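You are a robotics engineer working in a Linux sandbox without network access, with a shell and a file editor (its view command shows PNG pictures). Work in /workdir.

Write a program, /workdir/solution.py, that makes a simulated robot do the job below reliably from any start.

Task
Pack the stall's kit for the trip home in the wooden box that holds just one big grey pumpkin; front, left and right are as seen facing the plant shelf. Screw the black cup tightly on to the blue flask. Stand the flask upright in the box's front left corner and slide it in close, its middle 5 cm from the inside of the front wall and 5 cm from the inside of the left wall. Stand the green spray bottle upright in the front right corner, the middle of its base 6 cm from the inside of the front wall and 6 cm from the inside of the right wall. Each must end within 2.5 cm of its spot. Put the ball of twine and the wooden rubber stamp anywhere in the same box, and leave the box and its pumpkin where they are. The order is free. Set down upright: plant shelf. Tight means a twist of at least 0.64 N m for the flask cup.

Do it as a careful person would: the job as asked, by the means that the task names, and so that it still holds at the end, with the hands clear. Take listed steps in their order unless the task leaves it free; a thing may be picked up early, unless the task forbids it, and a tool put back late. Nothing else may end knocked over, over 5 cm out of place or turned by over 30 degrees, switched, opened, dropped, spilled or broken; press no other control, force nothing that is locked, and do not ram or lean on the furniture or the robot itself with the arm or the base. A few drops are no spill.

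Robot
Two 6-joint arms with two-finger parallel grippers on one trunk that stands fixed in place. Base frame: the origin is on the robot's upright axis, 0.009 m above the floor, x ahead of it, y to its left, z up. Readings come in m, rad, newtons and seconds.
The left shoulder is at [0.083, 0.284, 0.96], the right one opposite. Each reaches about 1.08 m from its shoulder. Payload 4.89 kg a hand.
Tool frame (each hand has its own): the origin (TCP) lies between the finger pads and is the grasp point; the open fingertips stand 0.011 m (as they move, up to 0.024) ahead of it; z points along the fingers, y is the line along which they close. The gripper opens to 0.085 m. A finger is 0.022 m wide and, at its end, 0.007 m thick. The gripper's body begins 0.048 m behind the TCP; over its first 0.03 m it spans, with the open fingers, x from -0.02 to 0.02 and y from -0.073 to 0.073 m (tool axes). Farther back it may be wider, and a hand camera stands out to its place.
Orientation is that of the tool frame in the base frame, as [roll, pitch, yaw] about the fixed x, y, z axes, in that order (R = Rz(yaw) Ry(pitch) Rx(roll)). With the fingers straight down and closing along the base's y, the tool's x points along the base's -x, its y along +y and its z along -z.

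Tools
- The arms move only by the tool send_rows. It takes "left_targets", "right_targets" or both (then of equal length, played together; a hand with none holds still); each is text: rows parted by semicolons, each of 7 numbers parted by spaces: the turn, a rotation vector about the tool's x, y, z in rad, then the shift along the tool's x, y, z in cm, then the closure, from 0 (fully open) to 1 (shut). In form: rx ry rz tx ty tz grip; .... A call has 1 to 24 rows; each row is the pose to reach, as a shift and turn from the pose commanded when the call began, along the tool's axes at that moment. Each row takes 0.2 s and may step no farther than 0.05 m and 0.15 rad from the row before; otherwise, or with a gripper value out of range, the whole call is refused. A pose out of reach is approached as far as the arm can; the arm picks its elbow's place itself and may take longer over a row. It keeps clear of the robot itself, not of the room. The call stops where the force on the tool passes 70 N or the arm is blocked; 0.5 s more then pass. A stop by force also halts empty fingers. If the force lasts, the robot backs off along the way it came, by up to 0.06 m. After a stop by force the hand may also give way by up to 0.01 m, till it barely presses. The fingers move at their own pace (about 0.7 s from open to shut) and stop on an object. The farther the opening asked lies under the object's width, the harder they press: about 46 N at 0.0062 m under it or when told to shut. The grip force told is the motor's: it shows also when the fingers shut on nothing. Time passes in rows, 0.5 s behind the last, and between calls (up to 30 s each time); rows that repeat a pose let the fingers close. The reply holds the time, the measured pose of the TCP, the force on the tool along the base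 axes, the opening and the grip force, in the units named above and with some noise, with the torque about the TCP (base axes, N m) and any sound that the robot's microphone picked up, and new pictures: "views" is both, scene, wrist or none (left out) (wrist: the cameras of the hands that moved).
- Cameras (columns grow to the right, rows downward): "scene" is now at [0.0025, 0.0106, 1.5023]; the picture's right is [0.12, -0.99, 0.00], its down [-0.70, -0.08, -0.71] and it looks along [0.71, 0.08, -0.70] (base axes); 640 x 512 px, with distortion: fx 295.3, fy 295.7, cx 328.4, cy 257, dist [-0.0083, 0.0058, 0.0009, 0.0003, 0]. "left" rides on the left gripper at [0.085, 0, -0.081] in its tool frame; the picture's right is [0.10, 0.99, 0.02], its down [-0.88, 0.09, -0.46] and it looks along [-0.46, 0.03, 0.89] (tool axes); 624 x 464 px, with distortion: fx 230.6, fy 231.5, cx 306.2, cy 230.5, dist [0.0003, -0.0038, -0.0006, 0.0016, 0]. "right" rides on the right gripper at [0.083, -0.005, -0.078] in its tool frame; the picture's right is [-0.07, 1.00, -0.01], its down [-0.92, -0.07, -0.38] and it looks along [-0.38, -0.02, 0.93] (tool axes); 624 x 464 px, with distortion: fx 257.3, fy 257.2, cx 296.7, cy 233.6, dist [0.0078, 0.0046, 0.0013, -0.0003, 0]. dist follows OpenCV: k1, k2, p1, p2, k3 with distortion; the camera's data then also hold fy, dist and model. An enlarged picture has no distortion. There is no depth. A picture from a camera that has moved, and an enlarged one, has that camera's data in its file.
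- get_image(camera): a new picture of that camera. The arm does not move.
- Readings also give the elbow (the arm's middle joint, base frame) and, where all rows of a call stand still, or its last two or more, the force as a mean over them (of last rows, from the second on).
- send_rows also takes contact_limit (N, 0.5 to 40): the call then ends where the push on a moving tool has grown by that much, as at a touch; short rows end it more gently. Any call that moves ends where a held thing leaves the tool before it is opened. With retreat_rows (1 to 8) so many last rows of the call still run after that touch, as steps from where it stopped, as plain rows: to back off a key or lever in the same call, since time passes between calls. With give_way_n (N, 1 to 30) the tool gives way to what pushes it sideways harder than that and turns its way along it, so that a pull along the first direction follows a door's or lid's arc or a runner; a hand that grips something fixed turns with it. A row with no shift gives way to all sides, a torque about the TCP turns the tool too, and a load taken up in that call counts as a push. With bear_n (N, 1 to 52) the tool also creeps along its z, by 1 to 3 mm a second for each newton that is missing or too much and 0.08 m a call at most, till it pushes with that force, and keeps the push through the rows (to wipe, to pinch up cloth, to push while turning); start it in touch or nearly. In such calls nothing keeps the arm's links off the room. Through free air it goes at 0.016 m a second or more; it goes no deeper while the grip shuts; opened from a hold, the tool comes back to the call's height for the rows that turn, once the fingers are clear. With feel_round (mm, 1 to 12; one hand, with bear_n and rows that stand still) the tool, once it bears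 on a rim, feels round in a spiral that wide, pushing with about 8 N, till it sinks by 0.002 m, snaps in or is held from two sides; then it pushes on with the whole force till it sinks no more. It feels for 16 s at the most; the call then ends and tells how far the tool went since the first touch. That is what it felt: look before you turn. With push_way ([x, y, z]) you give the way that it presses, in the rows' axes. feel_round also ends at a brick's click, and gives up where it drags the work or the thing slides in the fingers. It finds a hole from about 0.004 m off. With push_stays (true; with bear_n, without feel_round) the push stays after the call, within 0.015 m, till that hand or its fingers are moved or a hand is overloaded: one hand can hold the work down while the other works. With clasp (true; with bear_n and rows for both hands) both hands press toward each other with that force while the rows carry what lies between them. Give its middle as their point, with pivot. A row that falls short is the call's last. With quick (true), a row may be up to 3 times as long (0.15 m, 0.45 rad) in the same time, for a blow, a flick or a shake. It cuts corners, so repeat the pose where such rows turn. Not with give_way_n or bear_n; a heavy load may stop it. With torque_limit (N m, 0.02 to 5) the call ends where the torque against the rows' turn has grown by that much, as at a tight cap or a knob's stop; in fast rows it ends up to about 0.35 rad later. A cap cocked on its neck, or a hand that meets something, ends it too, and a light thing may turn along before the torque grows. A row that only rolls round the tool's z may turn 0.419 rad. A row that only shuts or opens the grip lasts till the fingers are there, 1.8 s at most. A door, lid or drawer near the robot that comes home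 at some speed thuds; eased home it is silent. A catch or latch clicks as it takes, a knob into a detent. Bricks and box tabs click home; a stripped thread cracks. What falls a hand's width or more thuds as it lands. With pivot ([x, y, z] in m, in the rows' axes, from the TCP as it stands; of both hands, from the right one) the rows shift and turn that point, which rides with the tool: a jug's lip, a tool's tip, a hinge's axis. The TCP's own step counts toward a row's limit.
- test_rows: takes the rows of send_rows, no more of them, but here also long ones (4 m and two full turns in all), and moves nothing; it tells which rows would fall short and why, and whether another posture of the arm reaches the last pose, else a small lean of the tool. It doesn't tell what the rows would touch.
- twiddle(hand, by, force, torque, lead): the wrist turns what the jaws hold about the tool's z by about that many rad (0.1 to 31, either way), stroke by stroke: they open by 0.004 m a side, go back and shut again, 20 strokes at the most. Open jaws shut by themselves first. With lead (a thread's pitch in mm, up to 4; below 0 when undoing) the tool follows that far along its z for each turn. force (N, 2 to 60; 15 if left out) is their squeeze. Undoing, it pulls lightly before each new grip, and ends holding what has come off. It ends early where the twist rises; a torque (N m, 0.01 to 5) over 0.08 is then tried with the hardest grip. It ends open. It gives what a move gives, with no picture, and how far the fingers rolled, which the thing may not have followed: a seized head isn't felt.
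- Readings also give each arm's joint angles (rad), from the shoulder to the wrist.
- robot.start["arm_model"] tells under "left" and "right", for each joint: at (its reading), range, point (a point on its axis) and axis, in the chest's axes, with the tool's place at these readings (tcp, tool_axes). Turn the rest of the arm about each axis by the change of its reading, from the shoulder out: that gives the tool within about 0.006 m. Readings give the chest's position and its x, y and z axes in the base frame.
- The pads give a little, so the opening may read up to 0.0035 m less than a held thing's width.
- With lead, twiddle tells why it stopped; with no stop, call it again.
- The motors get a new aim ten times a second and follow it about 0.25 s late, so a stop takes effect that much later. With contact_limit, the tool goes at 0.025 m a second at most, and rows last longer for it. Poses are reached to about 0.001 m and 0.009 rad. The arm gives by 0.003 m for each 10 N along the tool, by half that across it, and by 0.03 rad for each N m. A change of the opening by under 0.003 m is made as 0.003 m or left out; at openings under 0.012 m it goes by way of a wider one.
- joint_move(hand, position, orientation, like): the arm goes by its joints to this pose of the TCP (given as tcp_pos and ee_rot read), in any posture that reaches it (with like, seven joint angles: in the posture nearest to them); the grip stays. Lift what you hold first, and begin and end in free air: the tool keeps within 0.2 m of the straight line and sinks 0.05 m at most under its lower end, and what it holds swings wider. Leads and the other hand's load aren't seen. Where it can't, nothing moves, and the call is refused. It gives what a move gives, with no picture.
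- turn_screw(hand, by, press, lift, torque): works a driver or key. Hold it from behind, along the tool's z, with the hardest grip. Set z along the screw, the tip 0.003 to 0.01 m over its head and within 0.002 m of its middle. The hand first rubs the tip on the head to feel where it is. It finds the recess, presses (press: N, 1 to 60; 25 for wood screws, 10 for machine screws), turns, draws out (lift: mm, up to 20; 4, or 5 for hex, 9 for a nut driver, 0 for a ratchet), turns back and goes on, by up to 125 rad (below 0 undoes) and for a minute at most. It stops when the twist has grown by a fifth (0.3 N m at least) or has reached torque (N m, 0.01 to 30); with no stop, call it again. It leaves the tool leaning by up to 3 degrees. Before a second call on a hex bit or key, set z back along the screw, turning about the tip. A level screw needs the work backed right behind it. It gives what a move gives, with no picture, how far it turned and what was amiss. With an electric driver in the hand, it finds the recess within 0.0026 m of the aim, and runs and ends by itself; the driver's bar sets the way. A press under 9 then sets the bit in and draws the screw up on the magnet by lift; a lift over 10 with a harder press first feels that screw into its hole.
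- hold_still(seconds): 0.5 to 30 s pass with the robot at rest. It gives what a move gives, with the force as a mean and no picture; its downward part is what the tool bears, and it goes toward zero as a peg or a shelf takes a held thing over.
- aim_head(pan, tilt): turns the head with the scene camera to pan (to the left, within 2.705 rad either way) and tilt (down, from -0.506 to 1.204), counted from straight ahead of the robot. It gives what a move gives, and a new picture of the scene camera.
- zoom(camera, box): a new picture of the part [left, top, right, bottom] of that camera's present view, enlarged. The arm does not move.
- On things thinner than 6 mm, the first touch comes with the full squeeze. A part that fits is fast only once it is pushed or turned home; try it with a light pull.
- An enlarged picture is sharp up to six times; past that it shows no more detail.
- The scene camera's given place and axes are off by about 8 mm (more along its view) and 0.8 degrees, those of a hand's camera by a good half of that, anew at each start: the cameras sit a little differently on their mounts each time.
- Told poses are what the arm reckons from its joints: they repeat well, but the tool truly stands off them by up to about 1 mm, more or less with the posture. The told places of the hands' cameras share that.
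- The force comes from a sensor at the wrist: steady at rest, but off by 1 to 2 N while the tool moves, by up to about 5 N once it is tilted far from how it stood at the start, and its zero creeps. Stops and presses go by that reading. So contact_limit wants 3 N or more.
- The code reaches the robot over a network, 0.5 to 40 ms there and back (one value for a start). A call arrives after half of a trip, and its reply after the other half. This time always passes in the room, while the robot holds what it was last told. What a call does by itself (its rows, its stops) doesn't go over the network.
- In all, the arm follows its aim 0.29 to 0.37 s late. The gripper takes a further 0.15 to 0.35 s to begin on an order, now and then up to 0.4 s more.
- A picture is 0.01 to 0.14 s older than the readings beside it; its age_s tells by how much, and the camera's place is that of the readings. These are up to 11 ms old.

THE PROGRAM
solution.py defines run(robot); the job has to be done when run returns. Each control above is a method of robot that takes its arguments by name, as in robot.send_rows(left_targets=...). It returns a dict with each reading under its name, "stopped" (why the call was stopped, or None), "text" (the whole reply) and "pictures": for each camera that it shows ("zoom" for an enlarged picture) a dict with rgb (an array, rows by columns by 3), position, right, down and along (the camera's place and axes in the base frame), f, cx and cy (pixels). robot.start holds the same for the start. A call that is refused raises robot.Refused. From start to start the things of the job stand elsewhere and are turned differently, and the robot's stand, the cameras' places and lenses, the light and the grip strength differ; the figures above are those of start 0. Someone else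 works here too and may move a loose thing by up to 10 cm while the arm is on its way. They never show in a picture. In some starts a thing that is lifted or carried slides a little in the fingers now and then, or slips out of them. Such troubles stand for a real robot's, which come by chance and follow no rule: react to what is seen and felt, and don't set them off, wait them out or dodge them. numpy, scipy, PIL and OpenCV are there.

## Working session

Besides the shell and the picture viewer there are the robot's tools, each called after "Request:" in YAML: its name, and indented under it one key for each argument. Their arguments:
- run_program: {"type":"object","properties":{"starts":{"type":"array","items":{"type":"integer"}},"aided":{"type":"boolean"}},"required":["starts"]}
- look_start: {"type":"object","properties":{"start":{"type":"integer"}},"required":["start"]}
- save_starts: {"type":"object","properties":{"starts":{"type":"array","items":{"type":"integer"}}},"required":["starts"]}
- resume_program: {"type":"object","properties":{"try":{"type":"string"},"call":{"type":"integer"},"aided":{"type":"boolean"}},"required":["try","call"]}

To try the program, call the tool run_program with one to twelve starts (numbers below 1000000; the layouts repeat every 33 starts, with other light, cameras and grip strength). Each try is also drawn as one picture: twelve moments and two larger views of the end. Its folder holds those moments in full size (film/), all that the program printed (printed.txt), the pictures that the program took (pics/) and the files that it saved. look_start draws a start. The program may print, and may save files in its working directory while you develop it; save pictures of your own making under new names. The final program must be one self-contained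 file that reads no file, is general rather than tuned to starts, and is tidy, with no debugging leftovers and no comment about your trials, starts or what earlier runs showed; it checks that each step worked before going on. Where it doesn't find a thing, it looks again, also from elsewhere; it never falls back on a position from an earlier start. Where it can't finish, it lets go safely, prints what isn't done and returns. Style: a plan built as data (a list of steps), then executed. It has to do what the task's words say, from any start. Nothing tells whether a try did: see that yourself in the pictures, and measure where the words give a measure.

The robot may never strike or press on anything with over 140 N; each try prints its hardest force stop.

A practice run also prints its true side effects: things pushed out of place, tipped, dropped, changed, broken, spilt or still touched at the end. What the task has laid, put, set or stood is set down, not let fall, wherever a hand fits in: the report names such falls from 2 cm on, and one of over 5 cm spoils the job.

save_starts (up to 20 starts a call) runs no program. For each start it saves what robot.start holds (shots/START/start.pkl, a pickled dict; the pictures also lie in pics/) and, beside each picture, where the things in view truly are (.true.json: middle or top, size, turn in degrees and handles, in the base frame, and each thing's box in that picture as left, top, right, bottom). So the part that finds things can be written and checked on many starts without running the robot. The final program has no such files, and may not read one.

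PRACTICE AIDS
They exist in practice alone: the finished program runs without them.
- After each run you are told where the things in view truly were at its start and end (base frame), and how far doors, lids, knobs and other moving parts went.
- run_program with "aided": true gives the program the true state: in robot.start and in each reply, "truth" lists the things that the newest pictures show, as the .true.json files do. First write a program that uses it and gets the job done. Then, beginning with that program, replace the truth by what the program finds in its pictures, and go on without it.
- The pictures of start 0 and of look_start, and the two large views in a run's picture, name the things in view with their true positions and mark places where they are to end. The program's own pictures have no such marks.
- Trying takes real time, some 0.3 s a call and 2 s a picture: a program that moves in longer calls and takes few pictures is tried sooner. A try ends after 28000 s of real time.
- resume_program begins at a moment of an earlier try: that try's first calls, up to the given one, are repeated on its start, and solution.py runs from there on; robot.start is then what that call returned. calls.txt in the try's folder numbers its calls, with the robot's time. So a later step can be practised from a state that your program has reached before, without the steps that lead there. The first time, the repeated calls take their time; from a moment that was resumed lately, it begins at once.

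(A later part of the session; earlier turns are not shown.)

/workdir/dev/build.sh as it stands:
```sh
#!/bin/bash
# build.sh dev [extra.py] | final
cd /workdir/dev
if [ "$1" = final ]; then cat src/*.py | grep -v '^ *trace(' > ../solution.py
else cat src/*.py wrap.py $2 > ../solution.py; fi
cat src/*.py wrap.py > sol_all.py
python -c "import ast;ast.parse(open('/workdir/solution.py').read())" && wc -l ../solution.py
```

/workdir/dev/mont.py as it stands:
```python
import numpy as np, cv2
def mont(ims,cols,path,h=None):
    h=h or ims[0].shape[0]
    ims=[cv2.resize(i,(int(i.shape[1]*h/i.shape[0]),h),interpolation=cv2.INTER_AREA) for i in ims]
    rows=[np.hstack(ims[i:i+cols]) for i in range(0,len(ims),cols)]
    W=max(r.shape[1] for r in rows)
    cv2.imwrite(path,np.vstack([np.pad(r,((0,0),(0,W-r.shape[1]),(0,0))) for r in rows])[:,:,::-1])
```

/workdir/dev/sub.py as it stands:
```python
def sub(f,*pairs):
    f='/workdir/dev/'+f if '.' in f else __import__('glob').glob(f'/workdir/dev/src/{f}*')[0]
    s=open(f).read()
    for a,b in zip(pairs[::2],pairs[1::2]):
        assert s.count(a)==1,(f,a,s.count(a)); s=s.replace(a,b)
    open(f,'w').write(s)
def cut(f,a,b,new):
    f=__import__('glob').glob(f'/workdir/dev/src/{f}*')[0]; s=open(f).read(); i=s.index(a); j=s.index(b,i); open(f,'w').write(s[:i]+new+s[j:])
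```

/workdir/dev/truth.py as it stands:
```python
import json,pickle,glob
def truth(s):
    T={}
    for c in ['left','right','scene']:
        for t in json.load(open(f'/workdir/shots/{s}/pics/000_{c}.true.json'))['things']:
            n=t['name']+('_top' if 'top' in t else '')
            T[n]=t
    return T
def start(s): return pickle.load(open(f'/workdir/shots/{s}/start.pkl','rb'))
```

```bash
cd /workdir/dev; cat src/70_plan.py; cat t2.py
```

```text
# ---------------------------------------------------------------- planning

HEADINGS = np.radians(np.arange(-210, 211, 15))
LEANS = np.radians([0, -15, 15, -30, 30, -45, 45])
TIPPING_LEANS = np.radians(np.arange(-56, 57, 8))
BANKS = np.radians([0, -10, 10, -20, 20, -30, 30, -40, 40])
STANDOFF = 0.085
TRAVEL_HEIGHT = 0.32
VOXEL = 2 * CELL


def opening_for(thing):
    return min(JAW, thing.grip_width + (0.036 if thing.upright else 0.022))


@dataclass(frozen=True)
class Transfer:
    """One hand takes a thing in one stance and sets it down in another, coming down by drop.

    A fallen thing is first tipped up on its foot by the angle tip, which eases the load on the grip.
    """
    arm: Arm
    thing: Thing
    pick: np.ndarray
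    put: np.ndarray
    drop: float
    cost: float
    tip: float = 0.0

    def carried(self, stance):
        return self.thing.carried(self.pick, stance)


def gripping(thing, heading, lean, bank=0.0):
    """Stances with the fingers round the thing, drawn back so far that their tips clear the ground."""
    stance = stance_at(thing.grip_point, heading, lean, bank)
    slopes = np.abs(hand_axes(stance)[..., 2, :])
    depth = slopes @ [0.011, opening_for(thing) / 2 + 0.004, FINGERTIP * min(1.0, 1.45 - thing.grip_width / 0.1)]
    over = np.maximum(depth + 0.003 - (thing.grip_point[2] - thing.bottom), 0.0)
    return backed(stance, (over / slopes[..., 2])[..., None])


def tipping(thing, pick, angles):
    """Stances that tip a fallen thing up by these angles while its foot skims the ground."""
    stances = pick + angles[:, None] * [0, 0, 0, 0, 1, 0]
    sunk = thing.bottom - np.array([thing.carried(pick, stance).bottom for stance in stances])
    return shifted(stances, (sunk + 0.004 * (angles != 0))[:, None] * UP)


class Planner:
    """Chooses stances and ways by how far they keep the arm from the room and from its own limits."""

    def __init__(self, room, without=None):
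        self.room = room
        heights = room.obstacles(without).reshape(MAP_SHAPE[0] // 2, 2, -1, 2).max((1, 3))
        self.origin = np.append(MAP_ORIGIN + CELL / 2, room.table - 0.05)
        levels = self.origin[2] + VOXEL * np.arange(80)
        squares = np.clip(levels - heights[..., None], 0, 0.12).astype(np.float32) ** 2
        bowl = -(VOXEL * np.arange(-12, 13)) ** 2
        for shape in ((-1, 1, 1), (1, -1, 1)):
            squares = ndimage.grey_erosion(squares, structure=bowl.reshape(shape))
        self.field = np.sqrt(squares)

    def mind(self, arm, stance):
        """Counts that arm, in that stance, as part of the room."""
        for centre, radius in zip(*arm.body(stance, arm.opening)[:2]):
            middle = (centre - self.origin) / VOXEL
            window = tuple(map(slice, *np.clip([middle - 22, middle + 23], 0, np.array(self.field.shape) - 1).astype(int)))
            gaps = VOXEL * np.sqrt(sum((index - at) ** 2 for index, at in zip(np.ogrid[window], middle))) - radius
            self.field[window] = np.minimum(self.field[window], gaps)
        return self

    def clearance(self, points):
        index = np.moveaxis((points - self.origin) / VOXEL, -1, 0)
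        return ndimage.map_coordinates(self.field, index, order=1, mode="nearest")

    def strain(self, arm, stance, opening, load=None, margin=0.035):
        """A cost for each stance: nothing when it is roomy, over NO_GO when it can't be taken."""
        centres, radii, slack = arm.body(stance, opening)
        gaps = self.clearance(centres) - radii
        cost = np.sum(ramp(gaps, margin, 0) ** 2, -1) + 2 * ramp(slack, 0.03, 0) ** 2
        least = np.minimum(gaps.min(-1) - 0.005, slack)
        if load is not None:
            gap = self.clearance(stance[..., None, :3] + load @ np.swapaxes(hand_axes(stance), -1, -2)).min(-1)
            cost += 6 * ramp(gap, margin, 0) ** 2
            least = np.minimum(least, gap - 0.008)
        return cost + NO_GO * (least < 0) * (1 - 20 * least)

    def reaching(self, arm, stance, opening, rise):
        """The cost of coming into each stance along the fingers and of rising straight up from it."""
        return (self.strain(arm, stance, opening) + self.strain(arm, backed(stance, STANDOFF), opening + 0.02)
                + self.strain(arm, shifted(stance, rise * UP), opening, margin=0.01) + 2 * stance[..., 4] ** 2)

    def standing_costs(self, arm, thing, spots, rise, leans):
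        """Stances that hold the thing on the spots, and their costs, by lean, heading and spot."""
        heights = gripping(thing, 0.0, leans)[:, 2, None, None, None] - thing.bottom
        stances = stance_at(spots + heights * UP, HEADINGS[:, None], leans[:, None, None])
        return stances, self.reaching(arm, stances, opening_for(thing), rise)

    def leans(self, thing):
        return LEANS[:5] if thing.sided else LEANS

    def transfer(self, arm, thing, spots, drop, extra=0.0, leans=None):
        """The best way for this arm to stand the thing on one of the spots; extra is by heading and spot."""
        leans = self.leans(thing) if leans is None else leans
        headings = thing.yaw + np.pi * np.arange(-2, 3) if thing.sided else HEADINGS
        picks = gripping(thing, headings, leans[:, None])
        puts, put_costs = self.standing_costs(arm, thing, spots, drop, leans)
        costs = (self.reaching(arm, picks, opening_for(thing), 0.06)[:, :, None, None]
                 + 0.25 * np.abs(headings[:, None] - HEADINGS)[:, :, None]
                 + 0.1 * np.abs(headings - arm.swing(thing.foot))[:, None, None]
                 + (put_costs + extra)[:, None])
        lean, first, second, spot = np.unravel_index(costs.argmin(), costs.shape)
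        return Transfer(arm, thing, picks[lean, first], puts[lean, second, spot], drop, costs.min())

    def onward_costs(self, arm, thing, spots, goals, drop, extra):
        """By heading and spot: what it costs the arm to take the thing on from there to a goal."""
        leans = self.leans(thing)
        last = (self.standing_costs(arm, thing, goals, drop, leans)[1] + extra).min((1, 2))
        costs = (self.standing_costs(arm, thing, spots, 0.06, leans)[1] + last[:, None, None]).min(0)
        alike = (np.abs(np.sin(HEADINGS[:, None] - HEADINGS)) < 0.01) | (not thing.sided)
        return np.where(alike[:, :, None], costs, np.inf).min(1)

    def righting(self, arm, thing, spots, extra):
        """The best way for this arm to take up a fallen thing and stand it on one of the spots."""
        opening, skin = opening_for(thing), cKDTree(thing.surface(0.008))
        palm = hand_balls(opening)[hand_balls(opening)[:, 2] < -0.05]
        banks = BANKS if abs(thing.axes[2, 2]) < 0.2 else BANKS[:1]
        best = Transfer(arm, thing, None, None, LIFT, np.inf)
        for half_turns, lean in itertools.product(range(-2, 3), TIPPING_LEANS):
            picks = gripping(thing, thing.yaw + np.pi * half_turns, lean, banks)
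            gaps = skin.query(picks[:, None, :3] + palm[:, :3] @ np.swapaxes(hand_axes(picks), 1, 2))[0] - palm[:, 3]
            shallow = np.linalg.norm(picks[:, :3] - thing.grip_point, axis=1)
            costs = (self.reaching(arm, picks, opening, LIFT) + 3 * banks ** 2 + 300 * shallow
                     + NO_GO * ((gaps.min(1) < 0.002) | (shallow > 0.017)))
            if costs.min() >= NO_GO:
                continue
            pick, tilt = picks[costs.argmin()], np.arccos(thing.axes[2, 2]) * (-1) ** half_turns
            angles = tilt * np.linspace(0, 1, 11)
            path = tipping(thing, pick, angles)
            tip = angles[np.cumprod(self.strain(arm, path[1:7], opening) < NO_GO).sum()]
            puts = stance_at(spots + (path[-1, 2] - thing.bottom) * UP, HEADINGS[:, None], lean + tilt)
            costs = (costs.min() + 10 * np.cos(tip) + self.reaching(arm, puts, opening, LIFT)
                     + 0.5 * np.abs(HEADINGS[:, None] - pick[3]) + extra)
            if costs.min() < best.cost:
                best = Transfer(arm, thing, pick, puts.reshape(-1, 6)[costs.argmin()], LIFT, costs.min(), tip)
        return best

    def side_holds(self, arm, spots):
        """For a flask on each spot: the best stance that holds it from the side, and its cost."""
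        bearing = np.arctan2(*(spots - arm.base).T[1::-1])
        options = np.array(list(itertools.product((0.15, 0.17), np.radians(np.arange(-50, 31, 10)),
                                                  np.radians((80, 72)))))
        height, turn, lean = options.T[:, :, None]
        stances = stance_at(spots + height[..., None] * UP, bearing + turn, lean)
        stances = backed(stances, 0.016 * np.cos(lean)[..., None])
        costs = sum(self.strain(arm, backed(stances, back), JAW) for back in (0, 0.06, 0.12))
        costs += 0.5 * np.abs(turn + 0.15) + 3 * np.cos(lean) + 10 * (height - 0.15)
        return stances[costs.argmin(0), np.arange(len(spots))], costs.min(0)

    def twisting(self, arm, spots):
        """For a flask on each spot: the cost of rolling this hand about over its cup."""
        headings = arm.swing(spots) + np.linspace(-2.6, 2.6, 12)[:, None]
        stances = stance_at(spots + UP * SHUT_FLASK.grip.height, headings, 0.0)
        return self.reaching(arm, stances, JAW, 0.1).max(0)

    def viewpoint(self, arm, place, height, tried):
        """A stance that high over the table, unlike those tried, that shows the place; and its cost."""
        heading, lean, aim = (grid.ravel() for grid in
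                              np.meshgrid(HEADINGS, (-0.2, 0.0, 0.2, 0.4, 0.6), (0.05, 0.2, 0.35)))
        x, _, z = np.moveaxis(hand_axes(stance_at(place, heading, lean)), -1, 0)
        ray = np.cos(aim)[:, None] * z - np.sin(aim)[:, None] * x
        near = place - 0.085 * x + 0.08 * z
        distance = (near[:, 2] - self.room.table - height) / ray[:, 2]
        stances = stance_at(near - distance[:, None] * ray, heading, lean)
        costs = sum(self.strain(arm, shifted(stances, side * 0.035 * x), JAW + 0.04) for side in (-1, 1))
        costs += 6 * (lean + aim - 0.38) ** 2 + 0.15 * np.abs(heading - arm.stance[3]) + lean ** 2
        sight = place - np.linspace(0.07, 0.3, 12)[:, None, None] * ray
        costs += 2 * ramp(self.clearance(sight).min(0), 0.04, 0.0)
        for stance in tried:
            costs += 4 * ramp(np.linalg.norm((stances - stance) * [3, 3, 3, 1, 1, 1], axis=1), 1.5, 0.0)
        return stances[costs.argmin()], costs.min()

    def route(self, arm, start, goal, opening, load=None):
        """Stances that lead from start to goal: high up with an empty hand; with a load, low over table and box."""
        brink = ramp(ndimage.distance_transform_edt(np.isfinite(self.room.ground(CELL_PLACES))) * CELL, 0.1, 0.02)
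        shares = np.linspace(0, 1, 16, endpoint=False)[:, None] + 1 / 32

        def costs(vias):
            ends = [np.broadcast_to(end, (len(vias), 1, 6)) for end in (start, goal)]
            corners = np.concatenate([ends[0], vias, ends[1]], 1)
            legs = np.diff(corners, axis=1)
            path = corners[:, :-1, None] + shares * legs[:, :, None]
            flat = np.linalg.norm(legs * [1, 1, 0, 0.12, 0.25, 0.25], axis=-1)
            height = path[..., 2] - self.room.table
            if load is None:
                level = 4 * ramp(height, TRAVEL_HEIGHT, 0.24)
            else:
                level = 2 * np.maximum(height, 0) + 5 * brink[cells(path)]
            strain = self.strain(arm, path, opening, load, margin=0.045)
            total = (1 + 4 * strain.mean(-1)) * (np.hypot(flat, legs[..., 2]) + 0.01) + level.mean(-1) * flat
            return total.sum(1), strain.max((1, 2))

        def arch(first, second, pull):
            vias = np.array([start, (start + goal) / 2, goal])
            vias[:, 2] = np.maximum(vias[:, 2], self.room.table + np.array([first, max(first, second), second]))
            vias[:, :2] += pull * unit(arm.base[:2] - vias[:, :2])
            return vias

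        heights = (0.0, 0.16, 0.24, 0.33, 0.39, 0.46)
        trials = np.array([arch(*shape) for shape in itertools.product(heights, heights, (0.0, 0.05, 0.1))])
        chance = np.random.default_rng(0)
        for spread in (0.1, 0.1, 0.07, 0.05, 0.04, 0.03, 0.02, 0.015, 0.01, 0.0):
            total, worst = costs(trials)
            best, worst = trials[total.argmin()], worst[total.argmin()]
            jumps = chance.normal(0, spread, (90, 3, 6)) * [1, 1, 0.7, 3, 1.5 * (load is None), 0]
            trials = np.concatenate([[best], best + jumps * (chance.random((90, 3, 1)) < 0.6)])
        at_ends = self.strain(arm, np.array([start, goal]), opening, load, margin=0.045).max()
        if worst >= max(NO_GO, 1.1 * at_ends):
            raise Mishap(f"no clear way for the {arm.side} arm")
        return [*best, goal]
from rl import *
ims=[]
for r in runs('018')[:9]:
    im=None
    for n,k,s in r.ev[::-1]:
        if k=='transfer':
            p=r.packer(n); room=p.room; name=re.match(r'\w+ (.*) pick',s)[1]; pick,put=[np.array(x.split(),float) for x in re.findall(r'\[(.*?)\]',s)]
            if room.box.inset(put)<0 or room.box.inset(pick)>0: continue
            arm=getattr(p,s.split()[0]); t=room.things[name]
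            if im is None: H=room.obstacles(); im=cv2.applyColorMap(np.clip((H-room.table+.05)/.3*255,0,255).astype(np.uint8),cv2.COLORMAP_BONE); im[~np.isfinite(room.ground(CELL_PLACES))]//=2; im=cv2.resize(im,None,fx=1.5,fy=1.5)
            W=[shifted(pick,LIFT*UP)]; W+=Planner(room,name).route(arm,W[0],shifted(put,BOX_DROP*UP),t.grip_width,(t.surface(.025)-pick[:3])@hand_axes(pick)); W=np.array(W)
            cv2.polylines(im,[(1.5*np.column_stack(cells(W)[::-1])).astype(np.int32)],False,{'f':(255,128,0),'s':(0,255,0),'b':(0,255,255),'r':(0,0,255)}[name[0]])
            if name[0] in 'fs': print(name[0],(100*(W[1:4,2]-pick[2])).round(),end=' ')
    ims.append(im[50:260,130:450][::-1,::-1])
cv2.imwrite('/tmp/a.png',np.vstack([np.hstack(ims[k:k+3]) for k in range(0,9,3)]))
```

```bash
cd /workdir/dev; cat src/80_skills.py
```

```text
# ---------------------------------------------------------------- skills

SWEEPS = {"left": ((0.64, 0.15, 1.12, 0.0, 0.0), (0.68, 0.22, 1.12, 1.4, 0.0), (0.62, 0.35, 1.12, 0.0, -0.35),
                   (0.68, 0.48, 1.12, -1.4, 0.0), (0.64, 0.55, 1.12, 0.0, 0.0), (0.6, 0.35, 1.14, 0.0, 0.3)),
          "right": ((0.55, 0.03, 1.12, 1.2, -0.2), (0.77, -0.2, 1.08, 1.4, 0.0), (0.8, -0.2, 1.1, 0.0, 0.3),
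                    (0.77, -0.3, 1.08, -1.4, 0.0), (0.72, -0.25, 1.12, 0.0, 0.0))}
SWEEP_SHIFTS = ((0.0, 0.0, 0.0), (-0.04, -0.1, 0.03), (-0.08, 0.06, 0.03))
WIDE_SPAN, CLOSE_SPAN = 0.045, 0.026
LOOK_HEIGHT = TRAVEL_HEIGHT + 0.01
LIFT = 0.05
BOX_DROP = BOX_DEPTH + 0.04


class Packer:
    """The robot's skills: looking, carrying and screwing."""

    def __init__(self, robot):
        readings = dict(robot.start)
        self.arms = self.left, self.right = [Arm(robot, side, readings) for side in ("left", "right")]
        self.room = None
        self.carrying = None
        self.ways_out = {}
        self.cup_tight = False
        self.unsettled = set()
        self.moves = 0

    def can_lift(self, thing):
        return self.cup_tight or thing.kind is not SHUT_FLASK

    def was_set_down(self, thing):
        """Whether the thing, if it was ever lifted, was last let go at rest on the ground."""
        return thing.kind.name not in self.unsettled

    def other(self, arm):
        return self.right if arm is self.left else self.left

    def travel(self, arm, stance):
        planner = Planner(self.room).mind(self.other(arm), self.other(arm).stance)
        arm.follow(*planner.route(arm, arm.stance, stance, arm.opening))

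    def resting(self, arm):
        return np.linalg.norm(arm.stance - arm.rest) < 0.05

    def send_to_rest(self, arm):
        if not self.resting(arm):
            self.travel(arm, arm.rest)

    # looking

    def sweep(self, arm, shift):
        """Looks over the work on this arm's side from high up, and learns the camera's errors from it."""
        self.other(arm).follow(self.other(arm).rest)
        triangles = []
        for *place, heading, lean in SWEEPS[arm.side]:
            station = stance_at(np.add(place, shift), heading, lean)
            arm.follow(station)
            triangles.append(arm.triangle(station, WIDE_SPAN))
        mount = solve_mount([views[0] for views in triangles])
        if mount is not None:
            arm.mount = mount
        for view in itertools.chain(*triangles):
            view.remount(arm.mount)
        look = Look.joined([Look.from_triangle(views) for views in triangles])
        paving = look.colours[np.abs(look.points[:, 2]) < 0.1]
        if len(paving) > 1000:
            arm.white = np.median(paving, axis=0) / np.median(paving, axis=0).mean()
        trace("sweep", arm.side, arm.mount, arm.white)
        return look

    def sweep_for(self, arm, what, finder):
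        """Sweeps, if need be from other stations too, till the finder makes something of the points."""
        for shift in SWEEP_SHIFTS:
            look = self.sweep(arm, shift)
            if found := finder(look.points):
                return found, look
        raise Stuck(f"the {what} was not seen")

    def survey(self):
        box, box_look = self.sweep_for(self.right, "box", find_box)
        levels, table_look = self.sweep_for(self.left, "table", flat_levels)
        room = self.room = Room(levels[0], box)
        room.absorb(table_look.points)
        room.absorb(box_look.points[~room.on_table[cells(box_look.points)]])
        finder = Finder(room, table_look, self.left.white)
        for kind in (FLASK, SPRAY, CUP, TWINE, STAMP):
            if thing := finder.find(kind.name):
                room.note(thing)
        room.mark_wares()
        trace("room", self.room)

    def look_at(self, place, height, name, tried):
        """Looks for a thing round the place with whichever hand does so best, and renews the map there."""
        planner = Planner(self.room, without=name)
        options = {arm: planner.viewpoint(arm, place, height, tried) for arm in self.arms}
        arm = min(options, key=lambda arm: options[arm][1] + (not self.resting(self.other(arm))))
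        stance, cost = options[arm]
        trace("look", name, arm.side, stance, cost)
        if cost >= NO_GO:
            return None
        tried.append(stance)
        self.send_to_rest(self.other(arm))
        self.travel(arm, stance)
        look = Look.from_triangle(arm.triangle(stance, WIDE_SPAN))
        if thing := Finder(self.room, look, arm.white).find(name):
            self.room.note(thing)
        self.room.absorb(look.points[distances(look.points, place) < 0.25])
        trace("found", thing)
        return thing

    def locate(self, kind):
        """Finds the thing anew: where it was, also from closer by, and else all over table and box."""
        looks = [(place, LOOK_HEIGHT) for place in self.room.search_places()]
        if last := self.room.things.get(kind.name):
            low = min(LOOK_HEIGHT, kind.height + 0.13)
            looks.sort(key=lambda look: distances(look[0], last.middle))
            if self.room.box.holds(last):
                del looks[2:]
            looks[:0] = [(last.middle, height) for height in (LOOK_HEIGHT, low, LOOK_HEIGHT, low)]
        tried = []
        for place, height in looks:
            with suppress(Mishap):
                thing = self.look_at(place, height, kind.name, tried)
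                if thing and distances(thing.middle, place) > 0.12:
                    thing = self.look_at(thing.middle, LOOK_HEIGHT, kind.name, [])
                if thing:
                    return thing
        raise Stuck(f"the {kind.name} was not found")

    def recheck(self, arm, thing):
        """How far the thing under the load stands off its known place, by the hand's last picture."""
        view, load = arm.picture(), self.carrying.carried(arm.stance)
        view.hide(replace(load, scale=1.08 * load.scale).surface(0.01))
        seen, share = fit_outline(thing, [view], arm.white)
        trace("under", seen, share)
        if share < 0.42 or distances(seen.foot, thing.foot) > 0.006:
            raise Mishap(f"the {thing.kind.name} is not where it was")
        return seen.foot - thing.foot

    # carrying

    def blocked(self, arm, stances, points, thing):
        """Whether any of the points, but for the thing's own, are in the hand's way."""
        points = points[~self.room.footprint(thing, 0.01)[cells(points)] & (points[:, 2] > thing.bottom + 0.015)]
        centres, radii, _ = arm.body(stances, arm.opening)
        counts = cKDTree(points).query_ball_point(centres, radii - 0.002, return_length=True)
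        trace("blocked", counts.max())
        return counts.max() > 120

    def reach_for(self, arm, thing, stance, standoff=STANDOFF):
        """Looks at the thing from close by and puts the open fingers round it. Gives both as they now are."""
        name = thing.kind.name
        arm.grip(opening_for(thing))
        self.travel(arm, backed(stance, standoff))
        look = Look.from_triangle(arm.triangle(backed(stance, standoff), CLOSE_SPAN))
        seen = Finder(self.room, look, arm.white).find(name)
        trace("close", seen)
        if seen is None:
            raise Mishap(f"the {name} is not where it was")
        if seen.upright and thing.upright:
            seen = replace(seen, kind=thing.kind)
        self.room.note(seen)
        turn = (seen.yaw - thing.yaw + np.pi / 2) % np.pi - np.pi / 2 if thing.sided else 0.0
        if (distances(seen.grip_point, thing.grip_point) > 0.015 or abs(turn) > 0.3
                or seen.axes[:, 2] @ thing.axes[:, 2] < 0.9):
            raise Mishap(f"the {name} has moved")
        stance = stance + [*(seen.grip_point - thing.grip_point), turn, 0.0, 0.0]
        if self.blocked(arm, backed(stance, np.linspace(0, standoff, 8)[:, None]), look.points, seen):
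            self.room.absorb(look.points[distances(look.points, seen.foot) < 0.15])
            raise Mishap(f"something is in the way to the {name}")
        self.ways_out[arm] = backed(stance, standoff)
        arm.follow(self.ways_out[arm], settle=1)
        if arm.follow(stance, step=0.005, contact_limit=6):
            raise Mishap(f"the {arm.side} hand met something on its way to the {name}")
        return seen, stance

    def check_hold(self, arm, thing):
        trace("hold", arm.side, arm.opening, arm.read("grip_force"), arm.read("force"))
        if not arm.holds(thing):
            raise Mishap(f"the {thing.kind.name} is not in the {arm.side} hand")

    def haul(self, transfer, start, goal):
        """The way between two stances with the transfer's thing in the hand."""
        arm, thing, pick = transfer.arm, transfer.thing, transfer.pick
        planner = Planner(self.room, without=thing.kind.name).mind(self.other(arm), self.other(arm).stance)
        return planner.route(arm, start, goal, thing.grip_width, (thing.surface(0.025) - pick[:3]) @ hand_axes(pick))

    def fetch(self, transfer):
        """Takes the thing and brings it over its goal. Gives the stance in which it should come to rest."""
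        arm = transfer.arm
        trace("transfer", transfer)
        self.send_to_rest(self.other(arm))
        thing, pick = self.reach_for(arm, transfer.thing, transfer.pick)
        transfer = replace(transfer, thing=thing, pick=pick)
        lift = [*tipping(thing, pick, np.linspace(0, transfer.tip, 5))] if transfer.tip else [pick]
        lift.append(shifted(lift[-1], LIFT * UP))
        way = self.haul(transfer, lift[-1], shifted(transfer.put, transfer.drop * UP))
        arm.squeeze(thing)
        gripped = arm.picture()
        self.check_hold(arm, thing)
        self.carrying = transfer
        self.unsettled.add(thing.kind.name)
        self.moves += 1

        def slide_on(stances, step):
            view = arm.view(*stances, step=step)
            self.check_hold(arm, thing)
            trace("slide", slide_between(gripped, thing, view, transfer.carried(arm.stance)))
            return slide_between(gripped, thing, view, transfer.carried(arm.stance)) if thing.upright else 0.0

        if slide_on(lift, 0.012) > 0.011:
            raise Mishap(f"the {thing.kind.name} slid in the fingers")
        return shifted(transfer.put, slide_on(way, 0.03) * UP)

    def set_down(self, stance, slide_to=None):
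        """Lowers the load till it rests, about at this stance; slides it on to a spot if given, and lets go."""
        arm, thing = self.carrying.arm, self.carrying.thing
        touched = (arm.follow(shifted(stance, 0.025 * UP), step=0.008, contact_limit=6)
                   or arm.follow(shifted(stance, -0.04 * UP), step=0.002, contact_limit=4))
        trace("down", touched, arm.stance - stance, arm.read("force"))
        if not touched or arm.stance[2] > stance[2] + 0.018:
            raise Mishap(f"the {thing.kind.name} did not come to rest where it should")
        if slide_to is not None:
            offset = (slide_to - self.carrying.carried(arm.stance).foot) * [1, 1, 0]
            arm.follow(shifted(arm.stance, offset), step=0.003, contact_limit=6)
        self.unsettled.discard(thing.kind.name)
        self.let_go()

    def carry(self, transfer, slide_to=None):
        self.set_down(self.fetch(transfer), slide_to)

    def put_back(self):
        """Lowers the load where it was taken from or, failing that, where it is."""
        transfer = self.carrying
        arm = transfer.arm
        if distances(arm.stance, transfer.pick) > 0.005 or transfer.tip:
            with suppress(Mishap):
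                if distances(arm.stance, transfer.put) < 0.04:
                    arm.follow(shifted(transfer.put, transfer.drop * UP), step=0.012)
                arm.follow(*self.haul(transfer, arm.stance, shifted(transfer.pick, 1.5 * LIFT * UP)), step=0.03)
        arm.follow(shifted(arm.stance, (transfer.pick[2] - 0.04 - arm.stance[2]) * UP), step=0.003, contact_limit=4)

    def let_go(self):
        """Releases the load, and notes where it is to be looked for."""
        transfer, self.carrying = self.carrying, None
        arm, thing = transfer.arm, transfer.carried(transfer.arm.stance)
        self.room.note(thing.resting_at(self.room.levels[cells(thing.foot)]))
        self.ways_out[arm] = backed(arm.stance, STANDOFF)
        self.withdraw(arm, opening_for(thing))

    def withdraw(self, arm, opening=JAW):
        """Opens the fingers and draws them back from what they were round."""
        if arm in self.ways_out:
            arm.grip(opening)
            arm.follow(self.ways_out.pop(arm), step=0.015)

    def recover(self):
        """After a mishap: puts back what is still in a hand, and draws both hands clear."""
        if self.carrying is not None:
            with suppress(Mishap):
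                if self.carrying.arm.holds(self.carrying.thing):
                    self.put_back()
            with suppress(Mishap):
                self.let_go()
        for arm in self.arms:
            with suppress(Mishap):
                self.withdraw(arm)

    # screwing

    def slip_over(self, arm, seat):
        """Lowers the cup over the flask's rim, a little more to each side while it catches. Gives the seat found."""
        for radius, angle in [(0.0, 0.0), *((0.0016, 1.05 * k) for k in range(6)), *((0.003, 0.7 * k) for k in range(9))]:
            stance = shifted(seat, radius * about_z(angle)[:, 0])
            clear = shifted(arm.stance, 0.005 * UP)
            arm.follow(clear, shifted(stance, (clear[2] - seat[2]) * UP))
            if not arm.follow(shifted(stance, 0.03 * UP), step=0.005, contact_limit=6):
                return stance
        raise Mishap("the cup would not go over the flask's rim")

    def twist(self, arm, torque):
        """Rolls the shut hand on slowly till the twist is as asked, or the pads slip just short of that."""
        rows = [(0, 0, 0.016 * row, 0, 0, 0) for row in range(1, ROWS_PER_CALL + 1)]
        for _ in range(5):
            if arm.send(rows, torque_limit=max(torque - arm.read("ft_torque")[2], 0.1)):
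                trace("twist", arm.readings["text"])
                return
        if arm.read("ft_torque")[2] < 0.75 * torque:
            raise Mishap("the cup did not come tight")

    def tighten(self, flask, hold, torque):
        """The right hand holds the flask while the left screws its cup down to that torque."""
        left, right = self.arms
        flask, _ = self.reach_for(right, flask, hold, standoff=0.12)
        right.grip(0.0)
        self.check_hold(right, flask)
        self.reach_for(left, flask, stance_at(flask.grip_point, left.swing(flask.foot), 0.0))
        trace("mark", "twiddle")
        reply = left.call("twiddle", hand=left.side, by=20, force=15, torque=0.08, lead=3)
        trace("twiddle", reply["text"], right.read("ft_torque"))
        if reply["fingers rolled"] < 1.5:
            left.call("twiddle", hand=left.side, by=-4, force=30, torque=2, lead=-3)
            raise Mishap("the cup did not run down its thread")
        left.grip(0.0)
        self.check_hold(left, flask)
        self.twist(left, torque)
        self.cup_tight = True
        self.ways_out[left] = backed(left.stance, STANDOFF)
        self.withdraw(left)
        self.withdraw(right)
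```

```bash
cd /workdir/dev; cat src/90_steps.py
```

```text
# ---------------------------------------------------------------- the steps
# A step's advance() looks, then either tells that the step is done or makes the next move toward it.

def cheapest(transfers):
    return min(transfers, key=lambda transfer: transfer.cost)


def relay(packer, arm, planner, thing, goals, goal_costs=0.0, spot_costs=lambda spots: 0.0):
    """How this arm best brings the thing to a spot on the table from which the right one can box it."""
    spots = packer.room.table_spots(thing.radius)
    if not packer.room.box.holds(thing):
        spots = np.vstack([spots, [*thing.grip_point[:2], packer.room.table]])
    costs = packer.room.crowding(thing, spots) + 2 * distances(spots, thing.foot) + spot_costs(spots)
    near = np.argsort(distances(spots, packer.right.base) + (costs >= NO_GO))[:90]
    onward = planner.onward_costs(packer.right, thing, spots[near], goals, BOX_DROP, goal_costs)
    return planner.transfer(arm, thing, spots[near], LIFT, costs[near] + onward)


def setting_aside(packer, arm, thing, spot_costs):
    """How this arm best brings the thing to a free spot on the table, standing it up if it has to stand."""
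    room, other = packer.room, packer.other(arm)
    planner = Planner(room, without=thing.kind.name).mind(other, other.rest)
    if thing.upright or thing.kind is STAMP:
        return relay(packer, arm, planner, thing, room.box.spot(0.15, 0.0)[None], spot_costs=spot_costs)
    upright = replace(thing, axes=np.eye(3))
    spots = room.table_spots(upright.radius)
    costs = room.crowding(upright, spots) + 2 * distances(spots, thing.middle) + spot_costs(spots)
    near = np.argsort(distances(spots, thing.middle) + (costs >= NO_GO))[:200:2]
    return planner.righting(arm, thing, spots[near], costs[near])


def set_aside(packer, thing, spot_costs=lambda spots: 0.0):
    """Sets the thing aside with the arm that does so best. Tells whether there was a way."""
    transfer = cheapest(setting_aside(packer, arm, thing, spot_costs) for arm in packer.arms)
    if transfer.cost < NO_GO:
        packer.carry(transfer)
    return transfer.cost < NO_GO


def make_room(packer, thing, place):
    """Moves another thing away from where this one is to be taken or set down; tall things first."""
    def leeway(other):
        return distances(other.surface(0.02), place).min() - 0.07 - 0.3 * np.ptp(other.surface(0.02)[:, 2])

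    for other in sorted(packer.room.others(thing), key=leeway):
        if (leeway(other) < 0 and packer.can_lift(other)
                and set_aside(packer, packer.locate(other.kind), lambda spots: NO_GO * (distances(spots, place) < 0.19))):
            return
    raise Stuck(f"there is no room for the hand with the {thing.kind.name}")


def stand_up(packer, thing):
    if not set_aside(packer, thing):
        make_room(packer, thing, thing.grip_point)


def into_box(packer, thing, goals, goal_costs=0.0, slide_to=None):
    """Makes the next move that brings the thing to one of the goals in the box."""
    planner, boxed = Planner(packer.room, without=thing.kind.name), packer.room.box.holds(thing)
    direct = cheapest(planner.transfer(arm, thing, goals, LIFT if boxed else BOX_DROP, goal_costs)
                      for arm in packer.arms)
    staged = relay(packer, packer.left, planner, thing, goals, goal_costs)
    trace("costs", direct.cost, staged.cost)
    worth_staging = staged.cost + 2 < direct.cost and distances(staged.put, thing.grip_point) > 0.08 and not boxed
    if direct.cost < NO_GO and not worth_staging:
        packer.carry(direct, slide_to)
    elif staged.cost < NO_GO:
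        packer.carry(staged)
    else:
        make_room(packer, thing, thing.grip_point)


@dataclass(frozen=True)
class Survey:
    what: str
    after: tuple = ()
    lasting = True

    def advance(self, packer):
        packer.survey()
        return True


@dataclass(frozen=True)
class ScrewOn:
    what: str
    after: tuple
    torque: float
    lasting = True

    def advance(self, packer):
        room, flask = packer.room, packer.locate(FLASK)
        if not flask.upright:
            return stand_up(packer, flask)
        planner = Planner(room, without=FLASK.name)

        def bench_costs(spots):
            return planner.side_holds(packer.right, spots)[1] + planner.twisting(packer.left, spots)

        here = bench_costs(flask.foot[None])[0]
        trace("bench", here)
        if here > 8 and packer.can_lift(flask):
            transfer = relay(packer, packer.left, planner, flask, room.box.spot(0.07, 0.085)[None],
                             spot_costs=bench_costs)
            if transfer.cost < min(here, NO_GO):
                return packer.carry(transfer)
        if here >= NO_GO:
            return make_room(packer, flask, flask.foot)
        if flask.kind is not SHUT_FLASK:
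            return self.put_cup_on(packer, flask)
        packer.tighten(flask, planner.side_holds(packer.right, flask.foot[None])[0][0], self.torque)
        return True

    def put_cup_on(self, packer, flask):
        room, cup = packer.room, packer.locate(CUP)
        if not cup.upright:
            return stand_up(packer, cup)
        over = flask.place(UP * CUP_SEAT) + STANDOFF * UP
        transfer = Planner(room, without=CUP.name).transfer(packer.left, cup, over[None], 0.0, leans=LEANS[:5])
        if transfer.cost >= NO_GO:
            return make_room(packer, cup, cup.foot)
        seat = packer.fetch(replace(transfer, put=shifted(transfer.put, -STANDOFF * UP), drop=STANDOFF))
        seat = shifted(seat, packer.recheck(packer.left, flask))
        packer.set_down(packer.slip_over(packer.left, seat))
        del room.things[CUP.name]
        room.note(replace(flask, kind=SHUT_FLASK))


@dataclass(frozen=True)
class StandInCorner:
    what: str
    after: tuple
    kind: Kind
    side: int
    gap: float
    slide: float = 0.0
    lasting = False

    def spot(self, box, gap):
        return box.spot(gap, self.side * (box.width / 2 - gap))

    def advance(self, packer):
        box, thing = packer.room.box, packer.locate(self.kind)
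        if not thing.upright:
            return stand_up(packer, thing)
        if distances(thing.foot, self.spot(box, self.gap)) < 0.015 and packer.was_set_down(thing):
            return True
        landing = self.spot(box, self.gap + self.slide)
        if any(distances(other.surface(0.01), landing).min() < 0.047 for other in packer.room.others(thing)):
            return make_room(packer, thing, landing)
        into_box(packer, thing, landing[None], slide_to=self.spot(box, self.gap) if self.slide else None)


@dataclass(frozen=True)
class PutInBox:
    what: str
    after: tuple
    kind: Kind
    lasting = False

    def advance(self, packer):
        box, thing = packer.room.box, packer.locate(self.kind)
        if box.holds(thing) and packer.was_set_down(thing):
            return True
        goals = np.array([box.spot(back, left) for back in np.arange(0.15, 0.34, 0.02)
                          for left in np.arange(-0.09, 0.091, 0.03)])
        into_box(packer, thing, goals, packer.room.crowding(thing, goals) + 4 * distances(goals, box.spot(0.25, 0.09)))


@dataclass(frozen=True)
class ClearHands:
    what: str
    after: tuple
    lasting = False

    def advance(self, packer):
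        for arm in packer.arms:
            packer.send_to_rest(arm)
        return True


LEFT, RIGHT = 1, -1
SURVEY = Survey("look over the table and the box")
SCREW = ScrewOn("screw the cup tightly on to the flask", (SURVEY,), torque=0.95)
PLAN = [
    SURVEY,
    SCREW,
    StandInCorner("stand the flask in the front left corner", (SCREW,), SHUT_FLASK, LEFT, gap=0.05, slide=0.02),
    PutInBox("put the ball of twine in the box", (SURVEY,), TWINE),
    PutInBox("put the rubber stamp in the box", (SURVEY,), STAMP),
    StandInCorner("stand the spray bottle in the front right corner", (SURVEY,), SPRAY, RIGHT, gap=0.06),
    ClearHands("draw the hands clear", (SURVEY,)),
]


def carry_out(step, packer):
    """Looks and acts in turn till the step is seen to be done. Gives the reason if it can't be."""
    reason = "it took too many tries"
    for _ in range(9):
        try:
            if step.advance(packer):
                return None
        except Stuck as stuck:
            trace("mishap", "STUCK", str(stuck))
            return str(stuck)
        except Mishap as mishap:
            reason = str(mishap)
            trace("mishap", reason)
            packer.recover()
    return reason


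def run(robot):
    """Goes through the plan till a whole round, which checks the work, finds nothing more to move."""
    packer = Packer(robot)
    undone = dict.fromkeys(PLAN, "an earlier step is not done")
    for _ in range(4):
        moves = packer.moves
        for step in PLAN:
            if not any(undone[earlier] for earlier in step.after) and (undone[step] or not step.lasting):
                trace("step", step.what)
                undone[step] = carry_out(step, packer)
        if packer.moves == moves:
            break
    for step, reason in undone.items():
        if reason:
            print(f"Not done: {step.what} ({reason}).")
```

```bash
cd /workdir/dev; python - <<'E'
from sub import *
sub('70',"itertools.product(heights, heights, (0.0, 0.05, 0.1))","itertools.product(heights, heights, (-0.2, -0.1, 0.0, 0.05, 0.1))")
E
./build.sh dev; time python t2.py
```

```text
1899 ../solution.py
s [10. 19. 17.] f [ 7. 12. 14.] s [ 6. 16. 18.] f [ 7. 14. 15.] s [ 5. 17. 17.] f [ 5. 14. 15.] s [11. 16. 18.] f [ 6. 15. 15.] s [ 4.  8. 16.] f [ 5. 12. 15.] s [ 6. 13. 15.] f [ 6. 10. 15.] s [ 6. 16. 17.] f [ 5. 12. 15.] s [10. 19. 20.] f [ 5. 10. 16.] s [15. 20. 23.] f [ 8. 14. 15.] 
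real	0m26.516s
user	0m25.429s
sys	0m1.256s
```

View /tmp/a.png

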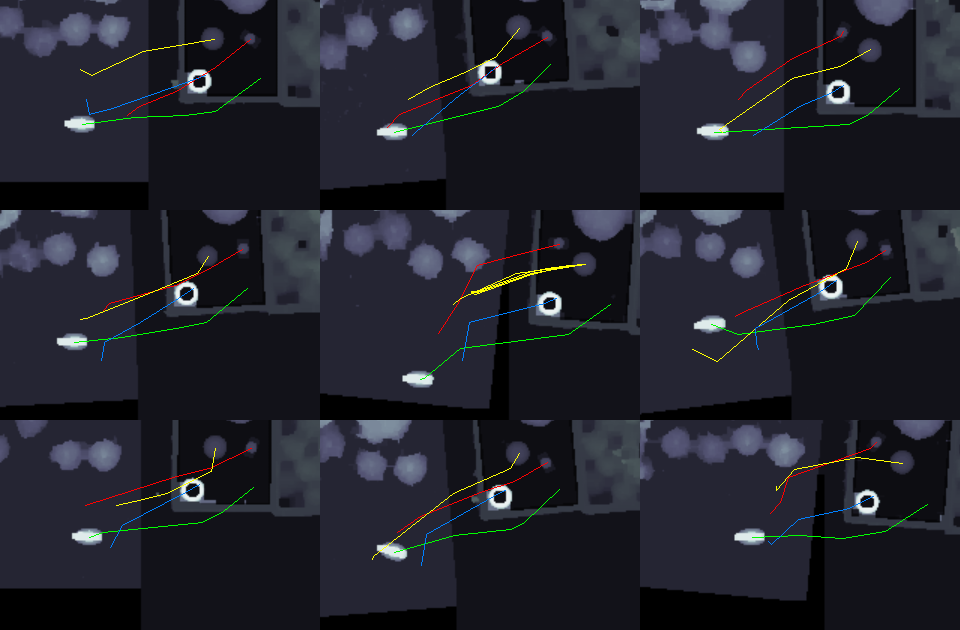

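View /workdir/start0/pics/000_scene.png

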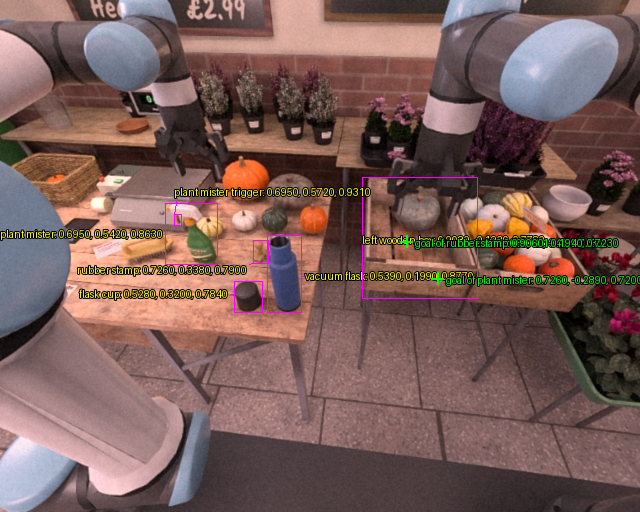

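```bash
cd /workdir/dev; cat rl.py; cat fake.py; cat summ.py
```

```text
# run loader
import sys,pickle,glob,re,os,time
sys.path.insert(0,'/workdir/dev')
open('/workdir/dev/sol_all.py','w').write(''.join(open(f).read() for f in sorted(glob.glob('/workdir/dev/src/*.py'))+['/workdir/dev/wrap.py']))
import sol_all
from sol_all import *
from sol_all import _D,_NM,_restore,_fmt
from mont import mont
class Run:
    def __init__(s,name):
        s.name=name.split('/')[-1]; s.dir=f'/workdir/runs/{s.name}'; s.L=pickle.load(open(s.dir+'/log.pkl','rb')); s.S=pickle.load(open(s.dir+'/states.pkl','rb'))
        files={c:sorted(glob.glob(f'{s.dir}/pics/*_{c}.png'),key=lambda f:int(f.split('/')[-1].split('_')[0])) for c in('left','right','scene')}; s.F={}; s.TT=[]; T={}
        for n,(k,kw,d) in enumerate(s.L):
            for c in d['pictures']: s.F[n,c]=files[c].pop(0)
            for t in d.get('truth') or []: T[t['name']+('_top' if 'top' in t else '')]=t
            s.TT.append(dict(T))
        s.ev=[(int(m[1]),m[2],m[3]) for l in open(s.dir+'/dbg.txt') if (m:=re.match(r'\[(\d+) \d+s\] (\w+) (.*)',l))]
    def side(s,n): return [c for c in s.L[n][2]['pictures'] if c!='scene'][0]
    def rgb(s,n,c=None): return cv2.imread(s.F[n,c or s.side(n)])[:,:,::-1].copy()
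    def packer(s,n):
        class R: start=s.L[0][2]
        p=Packer(R); _restore(p,s.S[max([k for k in s.S if k<=n] or [min(s.S)])]); p.left.readings.update(s.L[n][2]); return p
    def cal(s,c): return s.S[min(s.S)]['arms'][c=='right']
    def view(s,n):
        c=s.side(n); d=s.L[n][2]
        return View({**d['pictures'][c],'rgb':s.rgb(n)},s.cal(c)[0],np.array(d[c+'_tcp_pos']),Rotation.from_euler('xyz',d[c+'_ee_rot']).as_matrix(),d[c+'_gripper_width'])
    def true(s,n,kind):
        t=s.TT[n][_NM[kind.name]]; y=np.radians(t['yaw']); c=np.array([*t['centre'][:2],t['foot_top_z'][0]])+(.0075*about_z(y)[:,0] if kind is SPRAY else 0)
        sc=t['size'][0]/.072 if kind is TWINE else 1
        if kind is TWINE: c[2]=t['centre'][2]-.0342*sc
        return Thing(kind,c,about_z(y+np.pi),sc)
    def looks(s):
        for n,k,r in s.ev:
            if k=='look': name=re.match(r'(.*) (left|right) ',r)[1]
            if k=='transfer': name=re.match(r'\w+ (.*) pick',r)[1]
            if k in('found','close'): yield n,k,name
    def grips(s):
        for i,(n,k,r) in enumerate(s.ev):
            if k=='transfer' and s.ev[i+2][1]=='hold': yield s.ev[i+2][0],re.match(r'\w+ (.*) pick',r)[1]
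def runs(*pats): return [Run(f) for p in pats for f in sorted(glob.glob(f'/workdir/runs/{p}*')) if os.path.exists(f+'/states.pkl')]
KIND={k.name:k for k in(CUP,SHUT_FLASK,SPRAY,TWINE,STAMP)}
def draw(im,v,t,col=(255,0,0)):
    for p in t.kind.parts: cv2.polylines(im,[cv2.convexHull(np.clip(v.project(t.place(p.points()))[0],-3000,3000).round().astype(np.int32))],True,col)
    return im
NM=_NM; fmt=_fmt; D=_D
# kinematic dry run: real survey data for the map, truth for the things; checks the planner only
import sys,pickle,time,os
sys.path.insert(0,'/workdir/dev')
from truth import *
import sol_all
from sol_all import *
from sol_all import _D,_NM
FT=Look.from_triangle
class Fake:
    replay=True
    class Refused(Exception): pass
    def __init__(s,st): s.start=st; s.d={k:v for k,v in st.items() if k!='pictures'}
    def send_rows(s,**kw):
        for h in('left','right'):
            if h+'_targets' in kw:
                rows=np.array([[float(v) for v in r.split()] for r in kw[h+'_targets'].split(';')]); assert len(rows)<=24
                a=np.vstack([np.zeros(7),rows]); assert np.linalg.norm(np.diff(a[:,3:6],axis=0),axis=1).max()<=5
                r=Rotation.from_rotvec(a[:,:3]); assert (r[:-1].inv()*r[1:]).magnitude().max()<=.15
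                R=Rotation.from_euler('xyz',s.d[h+'_ee_rot']); s.d[h+'_tcp_pos']=s.d[h+'_tcp_pos']+R.apply(rows[-1,3:6])/100; s.d[h+'_ee_rot']=(R*r[-1]).as_euler('xyz')
                s.d[h+'_gripper_width']=.085*(1-rows[-1,6]); s.d['time']+=.2*len(rows)+.5
        return {**s.d,'stopped':'asked' if 'torque_limit' in kw else None,'text':''}
    def twiddle(s,**kw): return {**s.d,'stopped':'asked','text':'','fingers rolled':6}
def survey(p,s):
    fn=f'/workdir/dev/cache{s}.pkl'
    if not os.path.exists(fn):
        M=pickle.load(open('/workdir/dev/mounts005.pkl','rb')); P={}
        for c in('left','right'):
            V=[View(l['pic'],M[s,c],*l['pose'],.085) for l in pickle.load(open(f'/workdir/runs/005_start{s}/log.pkl','rb')) if l['cam']==c]
            for v in V: v.facing=-UP
            P[c]=Look.joined([FT(V[k:k+3]) for k in range(0,len(V),3)]).points
        pickle.dump(P,open(fn,'wb'))
    P=pickle.load(open(fn,'rb')); T=truth(s); z=T['flask cup']['foot_top_z'][0]
    P['left'][:,2]+=z-flat_levels(P['left'])[0]
    b=find_box(P['right']); P['right'][:,2]+=z-.031-b.origin[2]; r=p.room=Room(z,find_box(P['right'])); r.absorb(P['left']); r.absorb(P['right'][~r.on_table[cells(P['right'])]])
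    for k in (FLASK,SPRAY,CUP,TWINE,STAMP):
        t=T[_NM[k.name]]; y=np.radians(t['yaw']); c=np.array([*t['centre'][:2],z])+(.0075*about_z(y)[:,0] if k is SPRAY else 0)
        r.note(Thing(k,c,about_z(y),t['size'][0]/.072 if k is TWINE else 1))
    p.right.follow(p.right.rest)
if __name__=='__main__':
    Arm.triangle=lambda s,st,span:None; Look.from_triangle=classmethod(lambda c,v:Look([],np.zeros((0,3),np.float32),np.zeros((0,3))))
    Finder.find=lambda s,n:s.room.things.get(n)
    Packer.slip_over=lambda s,a,st:st; Arm.squeeze=lambda s,t:s.grip(t.grip_width); Packer.check_hold=lambda *a:None; Packer.blocked=lambda *a:False; Arm.picture=lambda s:None; sol_all.slide_between=lambda *a:0.; Packer.recheck=lambda *a:np.zeros(3); Packer.set_down=lambda s,st,sl=None:(s.carrying.arm.follow(st if sl is None else shifted(st,(sl-s.carrying.carried(st).foot)*[1,1,0])),s.unsettled.clear(),s.let_go()) and None
    for s in map(int,sys.argv[1:]):
        Packer.survey=lambda p:survey(p,s); os.makedirs(f'/tmp/fake{s}',exist_ok=True); os.chdir(f'/tmp/fake{s}'); _D.n=0
        sol_all.run(Fake(start(s))); print('==',s,' '.join((lambda w:f'{w[3][0]}:{w[w.index("pick")-1]}{w[-1]}' if 'transfer' in w else l[:80])(l.split()) for l in open('dbg.txt') if 'transfer' in l or 'mishap' in l or 'Error' in l)[:200])
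import pickle,sys,glob,re,numpy as np
np.set_printoptions(precision=1,suppress=True,linewidth=200)
NM={'flask':'vacuum flask','cup':'flask cup','spray bottle':'plant mister','ball of twine':'twine ball','rubber stamp':'rubber stamp'}
for f in sorted(glob.glob(f'/workdir/runs/{sys.argv[1]}*')):
    L=pickle.load(open(f+'/log.pkl','rb')); T={}; TT=[]
    for k,kw,d in L:
        for t in d.get('truth') or []: T[t['name']+('_top' if 'top' in t else '')]=t
        TT.append(dict(T))
    o='== '+f.split('/')[-1]
    if T:
        b=T['left wooden box_top']; a=np.radians(b['yaw']+90); R=np.array([[np.cos(a),-np.sin(a)],[np.sin(a),np.cos(a)]])
        loc=lambda c:(np.array(c[:2])-b['top'][:2])@R+[.24,0]
        m=T['plant mister']; y=np.radians(m['yaw'])
        o+=f" flask {1e3*(loc(T['vacuum flask']['centre'])-[.05,.105])} spray {1e3*(loc(np.array(m['centre'][:2])+.0075*np.array([np.cos(y),np.sin(y)]))-[.06,-.095])}"
    print(o); o='  '
    for l in open(f+'/dbg.txt'):
        m=re.match(r'\[(\d+) \d+s\] (\w+) (.*)',l)
        if not m:
            if l.startswith('   !!') or not l.startswith(('    cand','   TRUE','   flask','   vac','   twine','   rubber','   plant')): o+='\n   '+l.strip()[:200]
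            continue
        n,k,r=int(m[1]),m[2],m[3]
        if k=='transfer': name=re.match(r'\w+ (.*) pick',r)[1]; side=r.split()[0]; o+=f" |{n} {side[0]}:{name.split()[-1]} c{r.split()[-1]} l{np.degrees(float(re.search(r'(\S+) +\S+ *\] put',r)[1])):.0f}"; n0=None
        elif k=='hold' and n0 is None: n0=n
        elif k=='down':
            o+=f" dz{1e3*float(r.replace('[',' ').split()[3]):.0f}"
            if T:
                rel=lambda n:np.array(TT[n][NM[name]]['centre'])[2]-L[n][2][side+'_tcp_pos'][2]
                s=[1e3*(rel(n0)-rel(j)) for j in range(n0+1,n+1)]
                if max(np.abs(s))>2.5: o+=f" slid{np.round(s).astype(int)}"
                if TT[n][NM[name]]['tilt']>2: o+=f" tilt{TT[n][NM[name]]['tilt']}"
        elif k=='mishap': o+=f"\n   MISHAP[{n}] {r[:110]}\n  "
        elif k=='twiddle': o+=' tw'+re.search(r'rolled: (\S+)',r)[1]
        elif k=='twist': o+=' twist'+(re.search(r'row (\d+)',r) or [0,'-'])[1]+' g'+re.search(r'grip_force: (\d+)',r)[1]
        elif k in('found','close') and r.strip()=='None': o+=f' NOT{k}[{n}]'
        elif k=='close' and T:
            e=np.array(re.search(r'err \[(.*)\]',r)[1].split(),float)
            if np.hypot(*e)>2.5: o+=f' err{e}'
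        elif k in('hang','note'): o+=' '+r.strip()
    print(o)
```

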